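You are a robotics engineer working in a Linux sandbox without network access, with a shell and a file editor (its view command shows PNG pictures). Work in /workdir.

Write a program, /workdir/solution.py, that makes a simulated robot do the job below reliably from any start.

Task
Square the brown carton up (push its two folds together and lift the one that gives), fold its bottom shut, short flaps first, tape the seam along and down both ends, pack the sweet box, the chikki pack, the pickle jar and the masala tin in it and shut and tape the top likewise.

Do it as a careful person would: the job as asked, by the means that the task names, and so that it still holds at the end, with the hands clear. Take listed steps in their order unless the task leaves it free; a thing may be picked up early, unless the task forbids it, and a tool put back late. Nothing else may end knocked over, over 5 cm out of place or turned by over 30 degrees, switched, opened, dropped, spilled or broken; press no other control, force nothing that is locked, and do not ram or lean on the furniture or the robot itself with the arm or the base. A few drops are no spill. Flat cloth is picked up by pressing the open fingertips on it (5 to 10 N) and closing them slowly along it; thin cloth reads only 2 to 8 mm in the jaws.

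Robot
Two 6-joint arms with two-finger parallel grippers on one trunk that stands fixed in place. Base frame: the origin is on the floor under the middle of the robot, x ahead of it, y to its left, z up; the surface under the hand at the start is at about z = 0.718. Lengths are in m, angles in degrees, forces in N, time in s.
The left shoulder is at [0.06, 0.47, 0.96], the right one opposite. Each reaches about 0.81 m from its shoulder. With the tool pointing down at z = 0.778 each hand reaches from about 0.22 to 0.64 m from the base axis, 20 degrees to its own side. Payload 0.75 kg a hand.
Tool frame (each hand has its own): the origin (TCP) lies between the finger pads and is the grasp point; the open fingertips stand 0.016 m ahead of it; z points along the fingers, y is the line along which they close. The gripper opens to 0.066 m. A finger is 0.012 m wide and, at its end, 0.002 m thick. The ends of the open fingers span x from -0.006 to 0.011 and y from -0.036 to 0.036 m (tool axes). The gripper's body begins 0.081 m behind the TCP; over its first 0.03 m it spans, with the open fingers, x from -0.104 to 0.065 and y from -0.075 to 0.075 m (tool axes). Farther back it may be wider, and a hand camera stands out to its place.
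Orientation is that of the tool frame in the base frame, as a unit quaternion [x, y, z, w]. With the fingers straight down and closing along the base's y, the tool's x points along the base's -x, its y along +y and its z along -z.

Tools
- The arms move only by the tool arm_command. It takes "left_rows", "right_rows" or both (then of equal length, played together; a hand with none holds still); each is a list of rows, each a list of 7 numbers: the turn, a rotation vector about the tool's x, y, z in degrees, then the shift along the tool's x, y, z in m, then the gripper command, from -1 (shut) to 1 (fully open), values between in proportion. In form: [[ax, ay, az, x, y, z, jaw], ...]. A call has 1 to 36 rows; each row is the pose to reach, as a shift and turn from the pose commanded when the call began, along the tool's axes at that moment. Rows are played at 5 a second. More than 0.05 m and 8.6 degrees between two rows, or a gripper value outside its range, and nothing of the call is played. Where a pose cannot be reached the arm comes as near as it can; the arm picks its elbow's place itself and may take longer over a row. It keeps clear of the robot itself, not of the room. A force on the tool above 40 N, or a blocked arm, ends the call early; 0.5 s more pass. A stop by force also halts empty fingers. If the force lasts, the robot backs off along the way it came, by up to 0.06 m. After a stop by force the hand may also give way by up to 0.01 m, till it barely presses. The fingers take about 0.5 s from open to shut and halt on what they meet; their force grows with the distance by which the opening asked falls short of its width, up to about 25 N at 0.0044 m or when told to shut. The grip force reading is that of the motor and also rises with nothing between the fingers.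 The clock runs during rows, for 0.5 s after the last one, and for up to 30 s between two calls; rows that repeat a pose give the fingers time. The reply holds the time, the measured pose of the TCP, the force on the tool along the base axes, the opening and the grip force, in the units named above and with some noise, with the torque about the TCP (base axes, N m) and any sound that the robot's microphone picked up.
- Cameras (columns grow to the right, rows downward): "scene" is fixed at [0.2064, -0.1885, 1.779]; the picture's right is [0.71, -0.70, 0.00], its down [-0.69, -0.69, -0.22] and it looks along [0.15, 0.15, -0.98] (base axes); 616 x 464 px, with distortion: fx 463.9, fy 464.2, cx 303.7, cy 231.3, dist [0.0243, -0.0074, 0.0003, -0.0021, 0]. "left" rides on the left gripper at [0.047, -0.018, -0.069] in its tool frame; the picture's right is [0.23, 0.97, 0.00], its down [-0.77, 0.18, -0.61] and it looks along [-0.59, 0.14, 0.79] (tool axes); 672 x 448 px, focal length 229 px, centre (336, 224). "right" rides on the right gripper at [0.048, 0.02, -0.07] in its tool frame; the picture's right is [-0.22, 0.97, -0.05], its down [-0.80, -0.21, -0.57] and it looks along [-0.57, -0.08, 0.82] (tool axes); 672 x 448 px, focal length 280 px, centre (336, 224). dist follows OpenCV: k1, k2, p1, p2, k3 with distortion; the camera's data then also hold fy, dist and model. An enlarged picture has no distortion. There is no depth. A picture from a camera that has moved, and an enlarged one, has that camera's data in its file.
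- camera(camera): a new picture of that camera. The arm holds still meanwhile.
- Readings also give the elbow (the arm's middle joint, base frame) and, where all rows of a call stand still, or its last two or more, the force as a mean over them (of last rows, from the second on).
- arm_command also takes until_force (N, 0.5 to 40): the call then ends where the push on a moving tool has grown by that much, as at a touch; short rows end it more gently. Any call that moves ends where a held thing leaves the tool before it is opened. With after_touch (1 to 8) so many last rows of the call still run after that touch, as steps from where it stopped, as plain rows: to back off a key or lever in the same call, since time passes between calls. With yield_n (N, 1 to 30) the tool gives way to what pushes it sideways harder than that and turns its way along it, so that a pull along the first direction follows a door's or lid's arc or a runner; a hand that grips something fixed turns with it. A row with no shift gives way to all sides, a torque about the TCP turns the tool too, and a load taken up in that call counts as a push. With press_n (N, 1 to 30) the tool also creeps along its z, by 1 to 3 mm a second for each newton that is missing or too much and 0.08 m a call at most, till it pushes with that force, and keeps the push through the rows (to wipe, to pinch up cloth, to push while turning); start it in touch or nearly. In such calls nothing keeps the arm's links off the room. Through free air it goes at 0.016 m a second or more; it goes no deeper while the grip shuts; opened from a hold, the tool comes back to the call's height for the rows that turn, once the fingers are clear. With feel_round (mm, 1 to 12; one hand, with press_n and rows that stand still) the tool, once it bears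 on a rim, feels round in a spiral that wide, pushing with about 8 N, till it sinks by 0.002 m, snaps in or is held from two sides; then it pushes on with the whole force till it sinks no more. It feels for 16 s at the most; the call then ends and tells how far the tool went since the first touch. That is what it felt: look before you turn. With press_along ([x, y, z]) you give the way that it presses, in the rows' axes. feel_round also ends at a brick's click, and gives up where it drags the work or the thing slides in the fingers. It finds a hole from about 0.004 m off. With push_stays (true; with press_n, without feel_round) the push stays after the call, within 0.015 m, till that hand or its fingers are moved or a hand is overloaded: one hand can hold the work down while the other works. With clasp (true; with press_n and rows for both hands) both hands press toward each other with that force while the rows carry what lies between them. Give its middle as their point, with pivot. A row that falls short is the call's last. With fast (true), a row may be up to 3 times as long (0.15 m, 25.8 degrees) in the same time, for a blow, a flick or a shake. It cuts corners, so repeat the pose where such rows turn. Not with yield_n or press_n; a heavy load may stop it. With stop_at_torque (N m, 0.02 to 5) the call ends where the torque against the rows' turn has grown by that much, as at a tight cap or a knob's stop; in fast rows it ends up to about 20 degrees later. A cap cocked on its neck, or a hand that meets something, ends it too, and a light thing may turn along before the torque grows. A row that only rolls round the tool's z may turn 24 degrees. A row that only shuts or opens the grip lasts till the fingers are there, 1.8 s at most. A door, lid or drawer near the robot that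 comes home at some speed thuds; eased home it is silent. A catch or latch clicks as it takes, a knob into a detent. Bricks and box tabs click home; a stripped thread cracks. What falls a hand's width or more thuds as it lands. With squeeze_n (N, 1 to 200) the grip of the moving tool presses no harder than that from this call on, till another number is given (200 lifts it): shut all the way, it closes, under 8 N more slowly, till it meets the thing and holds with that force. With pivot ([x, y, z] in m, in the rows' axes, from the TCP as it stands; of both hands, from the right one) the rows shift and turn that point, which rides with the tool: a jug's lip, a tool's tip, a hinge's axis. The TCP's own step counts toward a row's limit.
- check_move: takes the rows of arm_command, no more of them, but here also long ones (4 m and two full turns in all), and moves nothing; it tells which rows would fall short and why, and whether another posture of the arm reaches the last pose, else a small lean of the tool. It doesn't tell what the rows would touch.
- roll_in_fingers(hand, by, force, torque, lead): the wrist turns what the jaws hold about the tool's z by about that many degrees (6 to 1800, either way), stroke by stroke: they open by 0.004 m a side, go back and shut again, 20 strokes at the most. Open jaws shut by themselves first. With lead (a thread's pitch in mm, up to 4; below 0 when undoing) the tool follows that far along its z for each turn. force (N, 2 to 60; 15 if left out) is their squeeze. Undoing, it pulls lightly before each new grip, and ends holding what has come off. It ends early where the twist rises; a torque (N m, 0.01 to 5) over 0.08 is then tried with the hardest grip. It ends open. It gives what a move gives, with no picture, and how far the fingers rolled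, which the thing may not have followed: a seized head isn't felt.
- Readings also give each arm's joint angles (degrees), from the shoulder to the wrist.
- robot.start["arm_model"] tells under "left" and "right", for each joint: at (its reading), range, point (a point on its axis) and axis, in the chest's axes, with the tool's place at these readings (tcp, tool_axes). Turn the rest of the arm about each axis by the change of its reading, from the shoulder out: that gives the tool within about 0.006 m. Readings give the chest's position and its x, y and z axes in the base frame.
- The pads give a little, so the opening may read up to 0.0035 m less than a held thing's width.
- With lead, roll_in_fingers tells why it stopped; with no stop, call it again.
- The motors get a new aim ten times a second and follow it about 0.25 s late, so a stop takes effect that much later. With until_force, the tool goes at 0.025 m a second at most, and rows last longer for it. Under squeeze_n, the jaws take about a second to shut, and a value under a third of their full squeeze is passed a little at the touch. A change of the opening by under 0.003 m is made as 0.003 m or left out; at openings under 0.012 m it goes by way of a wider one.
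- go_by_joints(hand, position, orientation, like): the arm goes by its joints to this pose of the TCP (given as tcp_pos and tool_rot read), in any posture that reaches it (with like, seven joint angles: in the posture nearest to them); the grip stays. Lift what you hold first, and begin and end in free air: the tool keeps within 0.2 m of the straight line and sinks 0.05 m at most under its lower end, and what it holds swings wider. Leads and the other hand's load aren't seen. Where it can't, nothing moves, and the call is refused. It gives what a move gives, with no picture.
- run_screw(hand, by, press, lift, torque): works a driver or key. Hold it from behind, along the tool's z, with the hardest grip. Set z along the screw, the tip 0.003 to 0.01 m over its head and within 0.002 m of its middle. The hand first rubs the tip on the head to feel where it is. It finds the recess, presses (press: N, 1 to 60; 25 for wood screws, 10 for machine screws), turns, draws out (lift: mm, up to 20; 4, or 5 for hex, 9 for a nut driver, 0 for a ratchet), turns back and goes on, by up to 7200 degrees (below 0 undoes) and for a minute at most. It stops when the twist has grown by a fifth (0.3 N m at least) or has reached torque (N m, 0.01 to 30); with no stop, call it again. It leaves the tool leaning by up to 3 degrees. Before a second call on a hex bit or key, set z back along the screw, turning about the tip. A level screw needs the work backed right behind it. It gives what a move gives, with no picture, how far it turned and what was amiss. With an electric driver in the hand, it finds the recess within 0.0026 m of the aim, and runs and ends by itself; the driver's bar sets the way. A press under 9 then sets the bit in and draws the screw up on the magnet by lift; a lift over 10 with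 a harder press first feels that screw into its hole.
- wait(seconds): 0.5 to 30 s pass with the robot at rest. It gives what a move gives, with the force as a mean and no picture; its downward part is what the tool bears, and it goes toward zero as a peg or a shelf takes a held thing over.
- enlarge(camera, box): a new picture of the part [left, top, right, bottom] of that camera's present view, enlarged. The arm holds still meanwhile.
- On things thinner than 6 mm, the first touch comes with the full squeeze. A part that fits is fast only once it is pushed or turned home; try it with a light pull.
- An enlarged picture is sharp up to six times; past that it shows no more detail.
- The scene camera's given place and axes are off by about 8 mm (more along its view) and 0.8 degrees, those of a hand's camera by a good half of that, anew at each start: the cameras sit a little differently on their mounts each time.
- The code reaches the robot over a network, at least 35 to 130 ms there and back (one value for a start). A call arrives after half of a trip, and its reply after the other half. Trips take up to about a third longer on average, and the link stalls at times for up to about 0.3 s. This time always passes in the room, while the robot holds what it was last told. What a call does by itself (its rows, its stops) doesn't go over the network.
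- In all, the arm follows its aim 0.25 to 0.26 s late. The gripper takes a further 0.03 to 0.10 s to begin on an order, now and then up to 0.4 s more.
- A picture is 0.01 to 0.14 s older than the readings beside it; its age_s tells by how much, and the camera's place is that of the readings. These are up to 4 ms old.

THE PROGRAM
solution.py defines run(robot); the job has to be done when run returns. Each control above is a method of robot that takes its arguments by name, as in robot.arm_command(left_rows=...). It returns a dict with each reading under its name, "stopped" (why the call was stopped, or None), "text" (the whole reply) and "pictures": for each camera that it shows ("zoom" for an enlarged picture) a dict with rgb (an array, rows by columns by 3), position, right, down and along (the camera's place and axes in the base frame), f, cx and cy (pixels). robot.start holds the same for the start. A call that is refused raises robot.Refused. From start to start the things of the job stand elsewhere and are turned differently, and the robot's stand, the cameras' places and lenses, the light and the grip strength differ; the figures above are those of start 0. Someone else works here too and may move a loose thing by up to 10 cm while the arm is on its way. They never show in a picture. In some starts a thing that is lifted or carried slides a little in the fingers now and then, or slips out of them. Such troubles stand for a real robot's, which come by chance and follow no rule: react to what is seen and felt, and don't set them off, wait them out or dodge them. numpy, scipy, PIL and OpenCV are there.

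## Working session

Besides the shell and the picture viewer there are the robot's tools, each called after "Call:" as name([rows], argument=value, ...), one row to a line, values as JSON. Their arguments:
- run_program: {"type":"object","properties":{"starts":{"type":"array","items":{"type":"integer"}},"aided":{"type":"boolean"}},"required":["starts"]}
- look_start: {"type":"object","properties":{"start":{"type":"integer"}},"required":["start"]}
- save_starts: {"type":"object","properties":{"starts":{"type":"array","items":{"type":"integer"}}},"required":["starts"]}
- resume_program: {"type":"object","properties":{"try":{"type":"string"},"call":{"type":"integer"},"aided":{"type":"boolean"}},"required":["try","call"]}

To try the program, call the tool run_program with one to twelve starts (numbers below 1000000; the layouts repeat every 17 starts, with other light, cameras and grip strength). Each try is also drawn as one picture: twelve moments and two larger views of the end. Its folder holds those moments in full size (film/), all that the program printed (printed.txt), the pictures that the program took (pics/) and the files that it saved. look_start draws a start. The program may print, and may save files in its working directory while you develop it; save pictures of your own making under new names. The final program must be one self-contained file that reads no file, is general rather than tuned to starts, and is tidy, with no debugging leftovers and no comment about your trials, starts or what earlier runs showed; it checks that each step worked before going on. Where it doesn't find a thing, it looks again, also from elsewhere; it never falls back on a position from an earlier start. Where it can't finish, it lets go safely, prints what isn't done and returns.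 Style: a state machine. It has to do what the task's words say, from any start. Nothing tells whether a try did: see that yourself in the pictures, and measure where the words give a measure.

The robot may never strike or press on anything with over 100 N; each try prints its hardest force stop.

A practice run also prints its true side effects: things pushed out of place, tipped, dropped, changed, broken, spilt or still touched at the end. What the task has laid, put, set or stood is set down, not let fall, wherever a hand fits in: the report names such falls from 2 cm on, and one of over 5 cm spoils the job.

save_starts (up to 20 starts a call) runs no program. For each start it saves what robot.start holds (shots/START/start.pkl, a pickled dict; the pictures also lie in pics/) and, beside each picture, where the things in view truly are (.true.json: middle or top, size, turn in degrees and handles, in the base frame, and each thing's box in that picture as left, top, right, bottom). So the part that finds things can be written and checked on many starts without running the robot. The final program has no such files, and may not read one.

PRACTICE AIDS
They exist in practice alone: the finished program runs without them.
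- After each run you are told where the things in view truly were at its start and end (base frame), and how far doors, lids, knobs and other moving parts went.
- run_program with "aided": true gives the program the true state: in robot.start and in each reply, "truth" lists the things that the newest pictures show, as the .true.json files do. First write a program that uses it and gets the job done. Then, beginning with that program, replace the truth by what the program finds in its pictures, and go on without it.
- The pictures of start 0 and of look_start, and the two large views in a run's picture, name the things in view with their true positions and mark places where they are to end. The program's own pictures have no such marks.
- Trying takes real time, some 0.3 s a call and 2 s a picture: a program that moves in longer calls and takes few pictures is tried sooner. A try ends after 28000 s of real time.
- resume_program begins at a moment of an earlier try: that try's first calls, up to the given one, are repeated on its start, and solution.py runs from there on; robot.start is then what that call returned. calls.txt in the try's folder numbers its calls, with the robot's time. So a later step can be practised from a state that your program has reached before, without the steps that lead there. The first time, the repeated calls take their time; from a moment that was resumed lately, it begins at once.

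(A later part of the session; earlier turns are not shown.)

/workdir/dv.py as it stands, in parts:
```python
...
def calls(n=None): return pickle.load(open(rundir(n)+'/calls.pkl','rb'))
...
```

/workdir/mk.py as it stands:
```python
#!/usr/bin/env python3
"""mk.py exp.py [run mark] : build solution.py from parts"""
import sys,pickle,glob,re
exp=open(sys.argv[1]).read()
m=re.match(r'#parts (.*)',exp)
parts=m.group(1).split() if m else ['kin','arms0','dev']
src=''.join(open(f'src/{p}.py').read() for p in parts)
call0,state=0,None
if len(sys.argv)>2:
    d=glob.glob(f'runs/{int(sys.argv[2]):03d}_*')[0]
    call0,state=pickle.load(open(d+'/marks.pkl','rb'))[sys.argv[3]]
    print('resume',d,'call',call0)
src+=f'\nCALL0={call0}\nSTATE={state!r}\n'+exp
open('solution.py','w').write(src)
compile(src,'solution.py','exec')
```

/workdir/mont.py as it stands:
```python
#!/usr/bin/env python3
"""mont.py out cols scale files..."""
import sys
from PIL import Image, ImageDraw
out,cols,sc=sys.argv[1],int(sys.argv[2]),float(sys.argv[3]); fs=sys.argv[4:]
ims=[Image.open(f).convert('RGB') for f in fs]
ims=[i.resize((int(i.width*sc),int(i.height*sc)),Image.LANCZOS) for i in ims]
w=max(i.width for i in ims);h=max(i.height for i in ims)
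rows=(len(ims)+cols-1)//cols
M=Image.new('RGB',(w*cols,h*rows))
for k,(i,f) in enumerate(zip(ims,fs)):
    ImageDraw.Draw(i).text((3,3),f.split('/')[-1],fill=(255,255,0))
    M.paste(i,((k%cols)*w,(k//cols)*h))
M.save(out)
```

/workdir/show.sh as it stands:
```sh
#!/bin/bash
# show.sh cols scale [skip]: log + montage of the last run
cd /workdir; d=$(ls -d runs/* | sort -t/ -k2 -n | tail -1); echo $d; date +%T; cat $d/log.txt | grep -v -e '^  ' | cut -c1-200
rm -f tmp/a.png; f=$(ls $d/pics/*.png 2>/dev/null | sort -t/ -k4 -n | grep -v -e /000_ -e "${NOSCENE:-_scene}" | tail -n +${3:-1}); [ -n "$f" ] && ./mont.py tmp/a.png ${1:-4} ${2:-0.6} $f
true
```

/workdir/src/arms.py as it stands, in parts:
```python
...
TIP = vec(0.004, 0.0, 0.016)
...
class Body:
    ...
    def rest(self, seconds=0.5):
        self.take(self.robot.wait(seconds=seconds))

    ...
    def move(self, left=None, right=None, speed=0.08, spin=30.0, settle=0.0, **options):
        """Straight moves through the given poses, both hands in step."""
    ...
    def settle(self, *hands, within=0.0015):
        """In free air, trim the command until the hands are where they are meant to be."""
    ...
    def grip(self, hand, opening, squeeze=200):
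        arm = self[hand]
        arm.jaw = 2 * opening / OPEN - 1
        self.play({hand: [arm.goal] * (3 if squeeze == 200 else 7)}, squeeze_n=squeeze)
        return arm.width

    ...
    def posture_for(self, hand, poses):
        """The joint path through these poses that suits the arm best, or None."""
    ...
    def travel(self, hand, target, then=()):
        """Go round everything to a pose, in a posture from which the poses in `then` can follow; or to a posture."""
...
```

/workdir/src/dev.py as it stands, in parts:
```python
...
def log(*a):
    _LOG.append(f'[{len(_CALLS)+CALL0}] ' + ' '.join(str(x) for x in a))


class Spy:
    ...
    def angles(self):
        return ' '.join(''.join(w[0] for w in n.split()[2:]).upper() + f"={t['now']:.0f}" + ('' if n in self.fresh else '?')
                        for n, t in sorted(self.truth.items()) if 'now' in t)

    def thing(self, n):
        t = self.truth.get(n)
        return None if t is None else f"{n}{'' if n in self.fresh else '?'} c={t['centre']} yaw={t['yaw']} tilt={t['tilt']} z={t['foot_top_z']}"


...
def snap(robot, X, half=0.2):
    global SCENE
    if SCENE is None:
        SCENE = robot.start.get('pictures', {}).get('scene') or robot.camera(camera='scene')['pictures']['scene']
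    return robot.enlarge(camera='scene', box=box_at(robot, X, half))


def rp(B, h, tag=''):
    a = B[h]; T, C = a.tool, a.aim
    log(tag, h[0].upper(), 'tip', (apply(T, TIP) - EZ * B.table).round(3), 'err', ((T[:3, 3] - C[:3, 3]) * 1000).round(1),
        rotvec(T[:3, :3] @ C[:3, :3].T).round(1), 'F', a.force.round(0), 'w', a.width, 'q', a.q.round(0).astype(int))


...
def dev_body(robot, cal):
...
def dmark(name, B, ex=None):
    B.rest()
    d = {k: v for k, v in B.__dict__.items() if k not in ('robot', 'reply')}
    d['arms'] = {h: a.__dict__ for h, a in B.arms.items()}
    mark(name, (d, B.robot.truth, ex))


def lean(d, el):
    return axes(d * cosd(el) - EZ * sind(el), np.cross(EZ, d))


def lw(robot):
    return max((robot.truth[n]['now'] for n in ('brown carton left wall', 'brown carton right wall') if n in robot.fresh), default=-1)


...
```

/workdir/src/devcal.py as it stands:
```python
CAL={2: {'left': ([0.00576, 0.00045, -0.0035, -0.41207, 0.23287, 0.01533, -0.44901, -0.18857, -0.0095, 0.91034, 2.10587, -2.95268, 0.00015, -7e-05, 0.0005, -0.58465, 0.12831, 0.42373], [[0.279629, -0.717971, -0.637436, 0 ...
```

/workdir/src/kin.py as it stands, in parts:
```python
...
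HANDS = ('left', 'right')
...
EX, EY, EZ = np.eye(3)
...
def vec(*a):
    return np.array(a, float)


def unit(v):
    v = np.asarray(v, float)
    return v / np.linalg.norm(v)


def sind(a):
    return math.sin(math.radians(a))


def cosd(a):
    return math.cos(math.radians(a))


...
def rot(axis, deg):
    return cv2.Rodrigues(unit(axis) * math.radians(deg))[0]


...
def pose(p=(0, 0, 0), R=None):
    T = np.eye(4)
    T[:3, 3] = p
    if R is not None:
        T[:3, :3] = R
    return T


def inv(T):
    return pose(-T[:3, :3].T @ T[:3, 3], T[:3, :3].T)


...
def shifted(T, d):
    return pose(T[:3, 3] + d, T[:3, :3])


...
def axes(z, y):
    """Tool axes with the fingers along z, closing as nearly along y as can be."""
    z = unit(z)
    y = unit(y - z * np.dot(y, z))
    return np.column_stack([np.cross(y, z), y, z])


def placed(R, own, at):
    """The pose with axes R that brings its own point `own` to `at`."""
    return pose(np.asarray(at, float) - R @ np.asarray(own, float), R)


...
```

View /workdir/tmp/a.png

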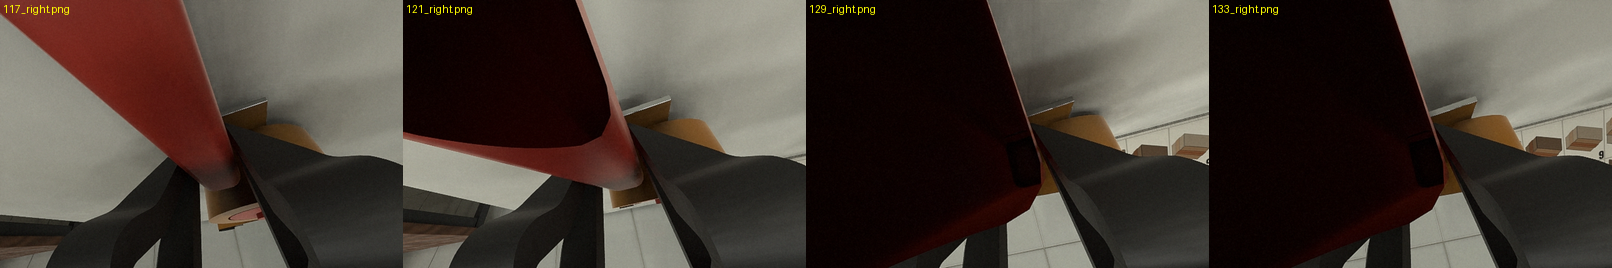

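```bash
cd /workdir
cat > exp/e10.py <<'E'
#parts kin vis arms dev devcal
def clasp(C,els,out=0.0):
    return [C@placed(axes(s*EX*cosd(e)+EY*sind(e),s*EZ),TIP,(-s*(0.1137+0.005*abs(sind(e))+out),0,0)) for s,e in zip((1,-1),els)]
def main(robot):
    cal=CAL[2]; B,ex=dev_body(robot,cal)
    def st(t): log(t,robot.angles(),robot.thing('brown carton'))
    zt=B.table
    def Cs(t,z):
        return pose(vec(0.4345,-0.0095,0)*(1-t)+vec(0.41,-0.08,0)*t+EZ*(zt+z),rot(EZ,-86+41*t)@rot(EX,-90-90*t))
    keys=[clasp(Cs(0,0.079),(20,20),0.03),clasp(Cs(0,0.079),(20,20)),clasp(Cs(0,0.12),(20,20))]
    for t in np.linspace(0.125,1,8):
        keys.append(clasp(Cs(t,0.02+0.131*sind(90*t)+0.08*cosd(90*t)+0.02*(1-t)),(20,20-55*t)))
    keys+=[clasp(Cs(1,0.132),(20,-35)),clasp(Cs(1,0.132),(20,-35),0.03)]
    L,R=zip(*keys)
    log(L[0].round(2),R[0].round(2))
    for h,k in zip(HANDS,(L,R)):
        log(np.array(B.posture_for(h,k))[::5].round(0))
        B.travel(h,k[0],k[1:])
    B.settle(*HANDS)
    B.move(left=L[1],right=R[1],speed=0.04)
    for i in range(1,len(keys)-1):
        d=unit(R[i][:3,3]-L[i][:3,3]); B['left'].push=(d*7,TIP); B['right'].push=(-d*7,TIP)
        B.move(left=L[i],right=R[i],speed=0.06,spin=20)
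        if i in (1,2,6,10,11): rp(B,'left',i); rp(B,'right'); st(i)
    for h in HANDS: B[h].push=(0*EZ,TIP)
    B.move(left=L[-1],right=R[-1],speed=0.03); st('stood'); snap(robot,(0.41,-0.08,0.9))
    B.things['carton']=(Cs(1,0.131),vec(0.125,0.08,0.131))
    dmark('stood',B)
E
./mk.py exp/e10.py 19 tube
```

```text
resume runs/019_start2 call 86
```

Call:
resume_program(try="019_start2", call=86, aided=true)

```text
start 2: the program ran to its end; ended at 194 s after 19 calls; force stops 0; side effects: carton left bottom is still touched; picture: runs/020_start2/film.png
truly, at the start (base frame, m): brown carton middle [0.467, -0.07, 0.713], turned -84.0 degrees; sweet box middle [0.398, 0.142, 0.728], turned 170.0 degrees; brown carton inside top [0.418, -0.075, 0.79], turned -84.0 degrees; chikki pack middle [0.403, 0.253, 0.725], turned 167.0 degrees; pickle jar middle [0.271, 0.347, 0.74], turned 69.0 degrees; masala tin middle [0.287, 0.13, 0.734], turned -77.0 degrees; brown carton front bottom flap middle [0.374, -0.079, 0.713], turned to 0.0 degrees (shut 90.0, open 0.0); brown carton left bottom flap middle [0.374, -0.044, 0.719], turned to 0.0 degrees (shut 90.0, open 0.0); brown carton back bottom flap middle [0.388, -0.229, 0.722], turned to 0.0 degrees (shut 90.0, open 0.0); brown carton left wall middle [0.464, -0.035, 0.719], turned to 2.0 degrees (shut 90.0, open 0.0); brown carton back wall middle [0.482, -0.22, 0.722], turned to 178.0 degrees (shut 90.0, open 0.0); brown carton left top flap middle [0.553, -0.027, 0.719], turned to 0.0 degrees (shut 90.0, open 0.0); brown carton front top flap middle [0.561, -0.061, 0.713], turned to 0.0 degrees (shut 90.0, open 0.0); brown carton back top flap middle [0.575, -0.21, 0.722], turned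 to 0.0 degrees (shut 90.0, open 0.0); red tape gun middle [0.501, -0.437, 0.74], turned 9.0 degrees
truly, at the end (base frame, m): brown carton middle [0.373, 0.054, 0.713], turned -65.0 degrees; sweet box middle [0.442, 0.485, 0.728], turned 90.0 degrees; brown carton inside top [0.328, 0.033, 0.79], turned -65.0 degrees; chikki pack middle [0.55, 0.484, 0.725], turned 90.0 degrees; pickle jar middle [0.271, 0.347, 0.74], turned 69.0 degrees; masala tin middle [0.317, 0.482, 0.734], turned -47.0 degrees; brown carton left bottom flap middle [0.269, 0.065, 0.764], turned to 0.0 degrees (shut 90.0, open 0.0); brown carton left wall middle [0.351, 0.102, 0.764], turned to 39.0 degrees (shut 90.0, open 0.0); brown carton front bottom flap middle [0.288, 0.015, 0.714], turned to 1.3 degrees (shut 90.0, open 0.0); brown carton back bottom flap middle [0.337, -0.091, 0.811], turned to 0.0 degrees (shut 90.0, open 0.0); brown carton right wall middle [0.444, -0.1, 0.761], turned to 39.0 degrees (shut 90.0, open 0.0); brown carton back wall middle [0.422, -0.052, 0.811], turned to 141.0 degrees (shut 90.0, open 0.0); brown carton right top flap middle [0.526, -0.062, 0.761], turned to -0.0 degrees (shut 90.0, open 0.0); brown carton left top flap middle [0.432, 0.14, 0.764], turned to 0.0 degrees (shut 90.0, open 0.0); brown carton right bottom flap middle [0.362, -0.137, 0.761], turned to -0.0 degrees (shut 90.0, open 0.0); brown carton back top flap middle [0.507, -0.012, 0.811], turned to 0.0 degrees (shut 90.0, open 0.0)
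truly, parts that move: brown carton front bottom flap turns from 90 (shut) to 0 (open) degrees: 0 at the start, 0 to 1.4 on the way, 1.3 at the end; brown carton left bottom flap turns from 90 (shut) to 0 (open) degrees: 0 at the start, 0 to 0 on the way, 0 at the end; brown carton back bottom flap turns from 90 (shut) to 0 (open) degrees: 0 at the start, 0 to 0 on the way, 0 at the end; brown carton left wall turns from 90 (shut) to 0 (open) degrees: 2 at the start, 2 to 135 on the way, 39 at the end; brown carton back wall turns from 90 (shut) to 0 (open) degrees: 178 at the start, 45 to 178 on the way, 141 at the end; brown carton left top flap turns from 90 (shut) to 0 (open) degrees: 0 at the start, 0 to 0 on the way, 0 at the end; brown carton front top flap turns from 90 (shut) to 0 (open) degrees: 0 at the start, 0 to 0.1 on the way, 0.1 at the end; brown carton back top flap turns from 90 (shut) to 0 (open) degrees: 0 at the start, 0 to 0 on the way, 0 at the end
```

```bash
cd /workdir && ./show.sh 4 0.6
```

```text
runs/020_start2
10:03:42
[86] [[-0.02  1.    0.07  0.42]
 [ 0.34  0.07 -0.94  0.15]
 [-0.94  0.   -0.34  0.8 ]
 [ 0.    0.    0.    1.  ]] [[ 0.02 -1.   -0.07  0.45]
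 [-0.34 -0.07  0.94 -0.17]
 [-0.94 -0.   -0.34  0.8 ]
 [ 0.    0.    0.    1.  ]]
[86] [[  21.   42.  113.  103.   59. -151.]
 [  25.   36.  112.  102.   56. -143.]
 [  32.   28.  119.  113.   53. -115.]
 [  41.   27.  125.  135.   55.  -99.]
 [  54.   37.  125.  165.   69.  -88.]]
[87] [[  15.   47.  101.   90.   68. -145.]
 [  19.   41.  101.   91.   66. -139.]
 [  14.   52.   83.   88.   92. -106.]
 [  12.   57.   77.   94.  100.  -76.]
 [  11.   56.   81.   94.   93.  -51.]]
[91] 1 L tip [0.426 0.103 0.079] err [-0.3 -2.6 -0.1] [-0.   0.4  0.3] F [-6.  6.  4.] w 0.0655 q [  26   43  110  106   57 -149]
[91]  R tip [ 0.441 -0.12   0.079] err [-1.6  5.2 -0.2] [-0.2  0.   0.1] F [-10.  -7.   4.] w 0.0659 q [  20   48   99   94   65 -144]
[91] 1 BBF=0 BTF=0 BW=108 FBF=0 FTF=0 LBF=0 LTF=0 LW=72 RBF=-0 RTF=-0 RW=72 brown carton c=[0.433, 0.006, 0.725] yaw=-86.0 tilt=6 z=[0.711, 0.739]
[92] 2 L tip [0.423 0.1   0.124] err [-3.2 -6.1  3.5] [-0.4 -0.3 -0.4] F [ 10.  -4. -10.] w 0.0655 q [  26   36  112  103   56 -144]
[92]  R tip [ 0.44  -0.118  0.122] err [-2.5  6.4  1.8] [0.  0.1 0.2] F [ 12.   2. -10.] w 0.0659 q [  20   41  101   92   65 -139]
[92] 2 BBF=0 BTF=0 BW=113 FBF=0 FTF=0 LBF=0 LTF=0 LW=67 RBF=-0 RTF=-0 RW=67 brown carton c=[0.432, 0.017, 0.731] yaw=-85.0 tilt=9 z=[0.711, 0.75]
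[96] 6 L tip [0.376 0.059 0.184] err [ 1.6 -1.7  4.4] [-0.7 -0.   0.4] F [10. -7. -9.] w 0.0655 q [  37   26  122  125   53 -104]
[96]  R tip [ 0.46  -0.14   0.177] err [-9.4  9.5 -2.2] [-0.5  0.1  1.9] F [-15.  -4.   6.] w 0.0659 q [ 14  56  78  91  99 -87]
[96] 6 BBF=0 BTF=0 BW=105 FBF=0 FTF=0 LBF=0 LTF=0 LW=75 RBF=-0 RTF=-0 RW=75 brown carton c=[0.437, 0.02, 0.713] yaw=-80.0 tilt=0 z=[0.711, 0.715]
[100] 10 L tip [0.337 0.004 0.157] err [8.1 2.  6.2] [-0.4 -0.3  1.6] F [-4.  8. 10.] w 0.0652 q [ 57  40 124 172  72 -85]
[100]  R tip [ 0.479 -0.155  0.143] err [-13.2   8.   -7.5] [-0.9  0.2  2.6] F [ 15.   2. -12.] w 0.0659 q [ 12  56  82  91  90 -47]
[100] 10 BBF=0 BTF=0 BW=134 FBF=1 FTF=0 LBF=0 LTF=0 LW=46 RBF=-0 RTF=-0 RW=46 brown carton c=[0.386, 0.038, 0.715] yaw=-66.0 tilt=1 z=[0.711, 0.718]
[101] 11 L tip [0.336 0.003 0.14 ] err [7.1 1.4 7.3] [-0.9 -0.1  1.5] F [-3.  6.  9.] w 0.065 q [ 57  43 122 172  75 -85]
[101]  R tip [ 0.479 -0.155  0.125] err [-12.7   8.   -6.8] [-1.3  0.3  2.8] F [-14.  -4.   6.] w 0.0659 q [ 12  58  81  91  90 -48]
[101] 11 BBF=0 BTF=0 BW=142 FBF=1 FTF=0 LBF=0 LTF=0 LW=38 RBF=-0 RTF=-0 RW=38 brown carton c=[0.376, 0.051, 0.713] yaw=-65.0 tilt=0 z=[0.711, 0.715]
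[102] stood BBF=0 BTF=0 BW=141 FBF=1 FTF=0 LBF=0 LTF=0 LW=39 RBF=-0 RTF=-0 RW=39 brown carton c=[0.373, 0.054, 0.713] yaw=-65.0 tilt=0 z=[0.711, 0.715]
[105] MARK stood
```

```bash
cd /workdir && cat > tr.py <<'E'
#!/usr/bin/env python3
"""tr.py run first last : truth per call"""
from dv import *
n=int(sys.argv[1]) if sys.argv[1]!='-' else None
C=calls(n)
for i,(nm,kw,r) in list(enumerate(C))[int(sys.argv[2]):int(sys.argv[3])]:
    T={t['name']:t for t in r.get('truth',[])}
    c=T.get('brown carton')
    print(i,nm,[k[0] for k in kw if 'rows' in k],r.get('time_s'),r.get('left_tcp_pos'),r.get('right_tcp_pos'),' '.join(''.join(w[0] for w in k.split()[2:]).upper()+f"={t['now']:.0f}" for k,t in sorted(T.items()) if 'now' in t and abs(t['now'])>1),c and (c['centre'],c['yaw'],c['tilt']))
E
chmod +x tr.py; ./tr.py 20 0 8
```

```text
0 arm_command ['l'] 170.4 [0.4158, 0.1515, 0.7931] [0.453, -0.2795, 0.9301] BW=98 LW=82 RW=82 ([0.434, 0.001, 0.713], -86.0, 0)
1 arm_command ['r'] 175.6 [0.4159, 0.1512, 0.793] [0.4544, -0.1732, 0.8025] BW=98 LW=82 RW=82 ([0.434, 0.001, 0.713], -86.0, 0)
2 arm_command ['r'] 176.5 [0.4159, 0.1512, 0.793] [0.4559, -0.1721, 0.8039] BW=98 LW=82 RW=82 ([0.434, 0.001, 0.713], -86.0, 0)
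3 arm_command ['l', 'r'] 177.9 [0.4181, 0.1222, 0.7918] [0.4534, -0.1413, 0.8036] BW=98 LW=82 RW=82 ([0.433, 0.001, 0.713], -86.0, 0)
4 arm_command ['l', 'r'] 178.7 [0.4177, 0.118, 0.793] [0.4515, -0.1366, 0.8042] BW=108 LW=72 RW=72 ([0.433, 0.006, 0.725], -86.0, 6)
5 arm_command ['l', 'r'] 180.1 [0.4155, 0.1141, 0.8377] [0.45, -0.1352, 0.8476] BW=113 LW=67 RW=67 ([0.432, 0.017, 0.731], -85.0, 9)
6 arm_command ['l', 'r'] 181.5 [0.4049, 0.1052, 0.8588] [0.4566, -0.1419, 0.8662] BW=114 LW=66 RW=66 ([0.436, 0.018, 0.731], -84.0, 9)
7 arm_command ['l', 'r'] 182.9 [0.3929, 0.0961, 0.8752] [0.4645, -0.1484, 0.8803] BW=114 LW=66 RW=66 ([0.438, 0.017, 0.731], -83.0, 9)
```

View /workdir/runs/020_start2/film.png

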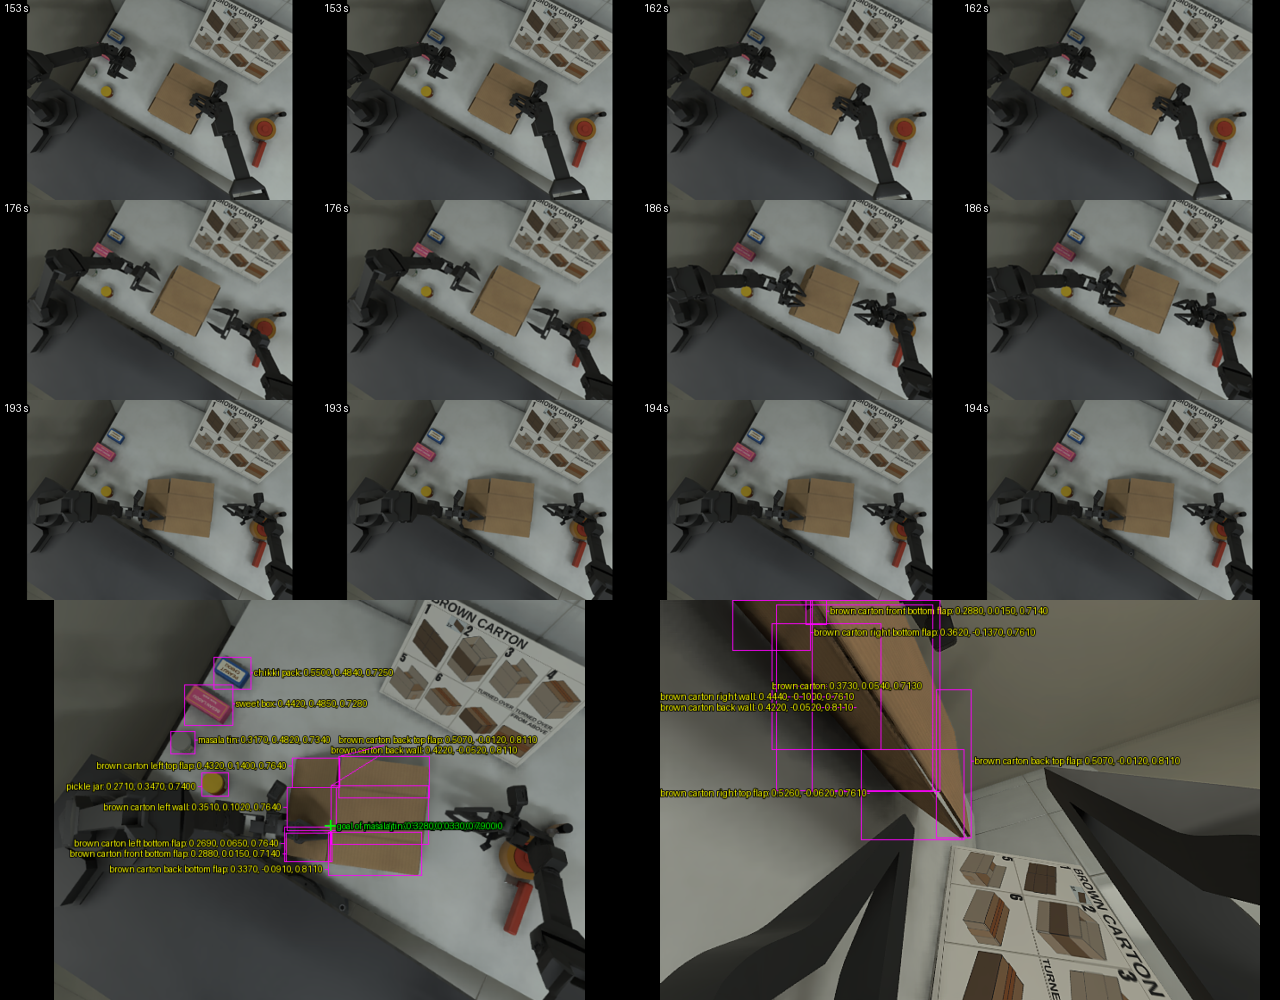

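```bash
cd /workdir && cat > exp/e11.py <<'E'
#parts kin vis arms dev devcal
def main(robot):
    cal=CAL[2]; B,ex=dev_body(robot,cal)
    def st(t): log(t,lw(robot),robot.thing('brown carton'))
    zt=B.table
    first=True
    for el,dz in ((8,0.0),(8,-0.01),(25,0.0)):
        t=robot.truth['brown carton']; u=rot(EZ,t['yaw'])@EX; a=robot.truth['brown carton left wall']['now']
        c=vec(*t['centre'][:2],zt+0.0037+0.075*sind(a))+u*0.075*cosd(a)+EZ*0.025
        n=u*sind(a)-EZ*cosd(a); h=0.11*sind(a)+0.0037
        Lp=lambda o,z=0:placed(lean(u,el),TIP,c-n*(h+o)+EZ*(z+dz)); Rp=lambda o,z=0:placed(lean(-u,el),TIP,c+n*(h+o)+EZ*(z-dz))
        if first: B.travel('left',Lp(0.03)); B.travel('right',Rp(0.03)); first=False
        B.move(left=[Lp(0.03),Lp(0.002)],right=[Rp(0.03),Rp(0.002)],speed=0.04); st(('at',el,dz))
        for f in (2,4,7,10):
            B['left'].push=(n*f,TIP); B['right'].push=(-n*f,TIP); B.move(left=Lp(0.001),right=Rp(0.001)); st(f)
        rp(B,'left'); rp(B,'right')
        B.move(left=Lp(0.001,0.03),right=Rp(0.001,0.03),speed=0.03); st('up'); B.rest(3); st('up')
        robot.camera(camera='right')
        B.move(left=Lp(0.001),right=Rp(0.001),speed=0.03)
        for hh in HANDS: B[hh].push=(0*EZ,TIP)
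        B.move(left=Lp(0.03),right=Rp(0.03),speed=0.03); st('off')
E
./mk.py exp/e11.py 19 tube
```

```text
resume runs/019_start2 call 86
```

Call:
resume_program(try="019_start2", call=86, aided=true)

```text
start 2: the program ran to its end; ended at 220 s after 32 calls; force stops 0; side effects: none; picture: runs/021_start2/film.png
truly, at the start (base frame, m): brown carton middle [0.467, -0.07, 0.713], turned -84.0 degrees; sweet box middle [0.398, 0.142, 0.728], turned 170.0 degrees; brown carton inside top [0.418, -0.075, 0.79], turned -84.0 degrees; chikki pack middle [0.403, 0.253, 0.725], turned 167.0 degrees; pickle jar middle [0.271, 0.347, 0.74], turned 69.0 degrees; masala tin middle [0.287, 0.13, 0.734], turned -77.0 degrees; brown carton front bottom flap middle [0.374, -0.079, 0.713], turned to 0.0 degrees (shut 90.0, open 0.0); brown carton left bottom flap middle [0.374, -0.044, 0.719], turned to 0.0 degrees (shut 90.0, open 0.0); brown carton back bottom flap middle [0.388, -0.229, 0.722], turned to 0.0 degrees (shut 90.0, open 0.0); brown carton left wall middle [0.464, -0.035, 0.719], turned to 2.0 degrees (shut 90.0, open 0.0); brown carton back wall middle [0.482, -0.22, 0.722], turned to 178.0 degrees (shut 90.0, open 0.0); brown carton left top flap middle [0.553, -0.027, 0.719], turned to 0.0 degrees (shut 90.0, open 0.0); brown carton front top flap middle [0.561, -0.061, 0.713], turned to 0.0 degrees (shut 90.0, open 0.0); brown carton back top flap middle [0.575, -0.21, 0.722], turned to 0.0 degrees (shut 90.0, open 0.0); red tape gun middle [0.501, -0.437, 0.74], turned 9.0 degrees
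truly, at the end (base frame, m): brown carton middle [0.404, 0.208, 0.713], turned -82.0 degrees; sweet box middle [0.442, 0.485, 0.728], turned 90.0 degrees; chikki pack middle [0.55, 0.484, 0.725], turned 90.0 degrees; pickle jar middle [0.271, 0.347, 0.74], turned 69.0 degrees; masala tin middle [0.317, 0.482, 0.734], turned -47.0 degrees; brown carton right wall middle [0.426, 0.057, 0.777], turned to 57.2 degrees (shut 90.0, open 0.0); brown carton back wall middle [0.416, 0.127, 0.843], turned to 122.8 degrees (shut 90.0, open 0.0); brown carton right bottom flap middle [0.337, 0.044, 0.777], turned to -0.0 degrees (shut 90.0, open 0.0); brown carton right top flap middle [0.515, 0.07, 0.777], turned to -0.0 degrees (shut 90.0, open 0.0); brown carton left wall middle [0.393, 0.278, 0.779], turned to 57.2 degrees (shut 90.0, open 0.0); brown carton back top flap middle [0.508, 0.141, 0.843], turned to 0.0 degrees (shut 90.0, open 0.0); brown carton back bottom flap middle [0.323, 0.114, 0.843], turned to 0.0 degrees (shut 90.0, open 0.0); brown carton left top flap middle [0.482, 0.291, 0.779], turned to 0.0 degrees (shut 90.0, open 0.0); brown carton left bottom flap middle [0.304, 0.265, 0.779], turned to 0.0 degrees (shut 90.0, open 0.0); brown carton front top flap middle [0.497, 0.221, 0.713], turned to 0.1 degrees (shut 90.0, open 0.0); brown carton front bottom flap middle [0.311, 0.194, 0.713], turned to 0.7 degrees (shut 90.0, open 0.0)
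truly, parts that move: brown carton front bottom flap turns from 90 (shut) to 0 (open) degrees: 0 at the start, 0 to 0.7 on the way, 0.7 at the end; brown carton left bottom flap turns from 90 (shut) to 0 (open) degrees: 0 at the start, 0 to 0 on the way, 0 at the end; brown carton back bottom flap turns from 90 (shut) to 0 (open) degrees: 0 at the start, 0 to 0 on the way, 0 at the end; brown carton left wall turns from 90 (shut) to 0 (open) degrees: 2 at the start, 2 to 82.1 on the way, 57.2 at the end; brown carton back wall turns from 90 (shut) to 0 (open) degrees: 178 at the start, 97.9 to 178 on the way, 122.8 at the end; brown carton left top flap turns from 90 (shut) to 0 (open) degrees: 0 at the start, 0 to 0 on the way, 0 at the end; brown carton front top flap turns from 90 (shut) to 0 (open) degrees: 0 at the start, 0 to 0.1 on the way, 0.1 at the end; brown carton back top flap turns from 90 (shut) to 0 (open) degrees: 0 at the start, 0 to 0 on the way, 0 at the end
```

```bash
cd /workdir && ./show.sh 4 0.6
```

```text
runs/021_start2
10:06:48
[89] ('at', 8, 0.0) 82.1 brown carton c=[0.433, 0.002, 0.713] yaw=-86.0 tilt=0 z=[0.711, 0.715]
[90] 2 82.1 brown carton c=[0.433, 0.005, 0.713] yaw=-85.0 tilt=0 z=[0.711, 0.715]
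[91] 4 78.5 brown carton c=[0.433, 0.011, 0.714] yaw=-85.0 tilt=0 z=[0.711, 0.716]
[92] 7 67.5 brown carton c=[0.432, 0.03, 0.719] yaw=-86.0 tilt=1 z=[0.715, 0.723]
[93] 10 60.6 brown carton c=[0.43, 0.041, 0.722] yaw=-86.0 tilt=2 z=[0.716, 0.727]
[93]  L tip [0.424 0.099 0.117] err [-2.9 -3.6 -1.9] [ 0.4  0.1 -0.3] F [-8.  8.  6.] w 0.0655 q [  25   44  110  111   68 -152]
[93]  R tip [ 0.439 -0.115  0.088] err [-3.6  6.7  0.9] [0.1 0.1 0.6] F [-3. -5. -1.] w 0.0659 q [ 19  53  97 -79 -75  30]
[94] up 59.6 brown carton c=[0.435, 0.042, 0.733] yaw=-87.0 tilt=8 z=[0.714, 0.752]
[95] up 60.2 brown carton c=[0.432, 0.04, 0.73] yaw=-88.0 tilt=8 z=[0.711, 0.748]
[98] off 56.9 brown carton c=[0.43, 0.06, 0.713] yaw=-87.0 tilt=0 z=[0.711, 0.715]
[99] ('at', 8, -0.01) 53.8 brown carton c=[0.425, 0.083, 0.715] yaw=-87.0 tilt=1 z=[0.712, 0.718]
[100] 2 54.3 brown carton c=[0.423, 0.089, 0.713] yaw=-87.0 tilt=0 z=[0.711, 0.715]
[101] 4 52.3 brown carton c=[0.423, 0.094, 0.715] yaw=-87.0 tilt=1 z=[0.711, 0.718]
[102] 7 50.8 brown carton c=[0.42, 0.11, 0.713] yaw=-86.0 tilt=0 z=[0.711, 0.715]
[103] 10 48.9 brown carton c=[0.417, 0.122, 0.713] yaw=-86.0 tilt=0 z=[0.711, 0.715]
[103]  L tip [0.42  0.096 0.124] err [-7.3 -4.3 -9.6] [ 1.4  0.2 -1. ] F [-6.  4.  8.] w 0.0655 q [  25   42  110  108   67 -150]
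[103]  R tip [ 0.437 -0.051  0.067] err [ 0.9 10.8 18.2] [ 1.6 -1.2  0.5] F [-2. -2. -8.] w 0.0659 q [ 27  59  90 -71 -72  29]
[104] up 57.7 brown carton c=[0.415, 0.129, 0.713] yaw=-85.0 tilt=0 z=[0.711, 0.715]
[105] up 57.7 brown carton c=[0.415, 0.129, 0.713] yaw=-85.0 tilt=0 z=[0.711, 0.715]
[108] off 53.1 brown carton c=[0.411, 0.15, 0.713] yaw=-83.0 tilt=0 z=[0.711, 0.715]
[109] ('at', 25, 0.0) 59.1 brown carton c=[0.41, 0.162, 0.713] yaw=-83.0 tilt=0 z=[0.711, 0.715]
[110] 2 61.9 brown carton c=[0.409, 0.169, 0.713] yaw=-82.0 tilt=0 z=[0.711, 0.715]
[111] 4 61.3 brown carton c=[0.408, 0.177, 0.713] yaw=-82.0 tilt=0 z=[0.711, 0.715]
[112] 7 59.3 brown carton c=[0.406, 0.188, 0.713] yaw=-82.0 tilt=0 z=[0.711, 0.715]
[113] 10 57.2 brown carton c=[0.404, 0.203, 0.713] yaw=-82.0 tilt=0 z=[0.711, 0.715]
[113]  L tip [0.403 0.174 0.136] err [-4.5 -4.5 -7.8] [ 0.7  0.4 -0.8] F [-6.  2.  6.] w 0.0655 q [  18   25  124   95   54 -142]
[113]  R tip [0.425 0.047 0.064] err [-1.  14.9 30.6] [ 2.8 -0.9  0.2] F [-0. -1. -7.] w 0.0659 q [ 39  58  75 -83 -51  51]
[114] up 65.2 brown carton c=[0.404, 0.208, 0.713] yaw=-82.0 tilt=0 z=[0.711, 0.715]
[115] up 65.2 brown carton c=[0.404, 0.208, 0.713] yaw=-82.0 tilt=0 z=[0.711, 0.715]
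[118] off 57.2 brown carton c=[0.404, 0.208, 0.713] yaw=-82.0 tilt=0 z=[0.711, 0.715]
```

```bash
cd /workdir
cat > exp/e12.py <<'E'
#parts kin vis arms dev devcal
def main(robot):
    cal=CAL[2]; B,ex=dev_body(robot,cal)
    def st(t): log(t,robot.angles(),robot.thing('brown carton'))
    zt=B.table; yaw=-86.3; u=rot(EZ,yaw)@EX; v=np.cross(EZ,u)
    edge=vec(0.435,-0.019,0.865)-v*0.1312
    def T(d,el): return placed(axes(v*cosd(el)-EZ*sind(el),SG*EZ),TIP,edge+v*d)
    best=None
    for SG in (1,-1):
        way=[T(-0.02,30),T(0.04,26),T(0.075,8),T(0.088,2)]
        G=way[-1]; W=pose(edge+v*0.1312,np.column_stack([u,-EZ,v]))   # back wall frame
        def Wt(t,z): return pose(W[:3,3]*(1,1,0)*(1-t)+vec(0.41,-0.14,0)*t+EZ*(zt+z),rot(EZ,yaw*(1-t)-195*t)@rot(EX,-90-90*t))
        def Wt2(t,s,z): return pose(W[:3,3]*(1,1,0)*(1-s)+vec(0.39,-0.14,0)*s+EZ*(zt+z),rot(EZ,yaw*(1-s)-15*s)@rot(EX,-90-90*t))
        rel=inv(W)@G
        turn=[Wt2(t,s,z)@rel for t,s,z in ((0,0,0.17),(0.17,0.1,0.2),(0.33,0.3,0.215),(0.5,0.5,0.22),(0.67,0.7,0.21),(0.83,0.9,0.185),(1,1,0.15),(1,1,0.133))]
        p=B.posture_for('right',way+turn); log(SG,None if p is None else np.array(p)[::6].round(0))
        if p is not None and best is None: best=way,turn
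    way,turn=best
    B.travel('right',way[0],way[1:]+turn); B.settle('right'); robot.camera(camera='right')
    B.move(right=way[1:],speed=0.05); rp(B,'right'); st('in'); robot.camera(camera='right')
    B.grip('right',0); rp(B,'right'); st('pinched')
    B['right'].weight=(1.0,vec(0,0,0.06))
    B.move(right=turn[:2],speed=0.05); st('up')
    B.move(right=turn[2:-1],speed=0.08,spin=25); st('turned'); rp(B,'right')
    B.move(right=turn[-1],speed=0.03); st('down'); rp(B,'right')
    B['right'].weight=(0.0,vec(0,0,0.06))
    B.grip('right',0.04); B.move(right=shifted(turn[-1],EZ*0.1)); st('stood'); snap(robot,(0.41,-0.08,0.9)); robot.camera(camera='right')
    dmark('stood',B)
E
./mk.py exp/e12.py 19 tube
```

```text
resume runs/019_start2 call 86
```

```bash
cd /workdir && ls && ls exp src && cat exp/e12.py
```

```text
dv.py
exp
mk.py
mont.py
pics
runs
shots
show.sh
solution.py
src
start0
tmp
tr.py
exp:
e1.py
e10.py
e11.py
e12.py
e2.py
e3.py
e4.py
e5.py
e6.py
e7.py
e8.py
e9.py

src:
arms.py
arms0.py
dev.py
devcal.py
kin.py
vis.py
#parts kin vis arms dev devcal
def main(robot):
    cal=CAL[2]; B,ex=dev_body(robot,cal)
    def st(t): log(t,robot.angles(),robot.thing('brown carton'))
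    zt=B.table; yaw=-86.3; u=rot(EZ,yaw)@EX; v=np.cross(EZ,u)
    edge=vec(0.435,-0.019,0.865)-v*0.1312
    def T(d,el): return placed(axes(v*cosd(el)-EZ*sind(el),SG*EZ),TIP,edge+v*d)
    best=None
    for SG in (1,-1):
        way=[T(-0.02,30),T(0.04,26),T(0.075,8),T(0.088,2)]
        G=way[-1]; W=pose(edge+v*0.1312,np.column_stack([u,-EZ,v]))   # back wall frame
        def Wt(t,z): return pose(W[:3,3]*(1,1,0)*(1-t)+vec(0.41,-0.14,0)*t+EZ*(zt+z),rot(EZ,yaw*(1-t)-195*t)@rot(EX,-90-90*t))
        def Wt2(t,s,z): return pose(W[:3,3]*(1,1,0)*(1-s)+vec(0.39,-0.14,0)*s+EZ*(zt+z),rot(EZ,yaw*(1-s)-15*s)@rot(EX,-90-90*t))
        rel=inv(W)@G
        turn=[Wt2(t,s,z)@rel for t,s,z in ((0,0,0.17),(0.17,0.1,0.2),(0.33,0.3,0.215),(0.5,0.5,0.22),(0.67,0.7,0.21),(0.83,0.9,0.185),(1,1,0.15),(1,1,0.133))]
        p=B.posture_for('right',way+turn); log(SG,None if p is None else np.array(p)[::6].round(0))
        if p is not None and best is None: best=way,turn
    way,turn=best
    B.travel('right',way[0],way[1:]+turn); B.settle('right'); robot.camera(camera='right')
    B.move(right=way[1:],speed=0.05); rp(B,'right'); st('in'); robot.camera(camera='right')
    B.grip('right',0); rp(B,'right'); st('pinched')
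    B['right'].weight=(1.0,vec(0,0,0.06))
    B.move(right=turn[:2],speed=0.05); st('up')
    B.move(right=turn[2:-1],speed=0.08,spin=25); st('turned'); rp(B,'right')
    B.move(right=turn[-1],speed=0.03); st('down'); rp(B,'right')
    B['right'].weight=(0.0,vec(0,0,0.06))
    B.grip('right',0.04); B.move(right=shifted(turn[-1],EZ*0.1)); st('stood'); snap(robot,(0.41,-0.08,0.9)); robot.camera(camera='right')
    dmark('stood',B)
```

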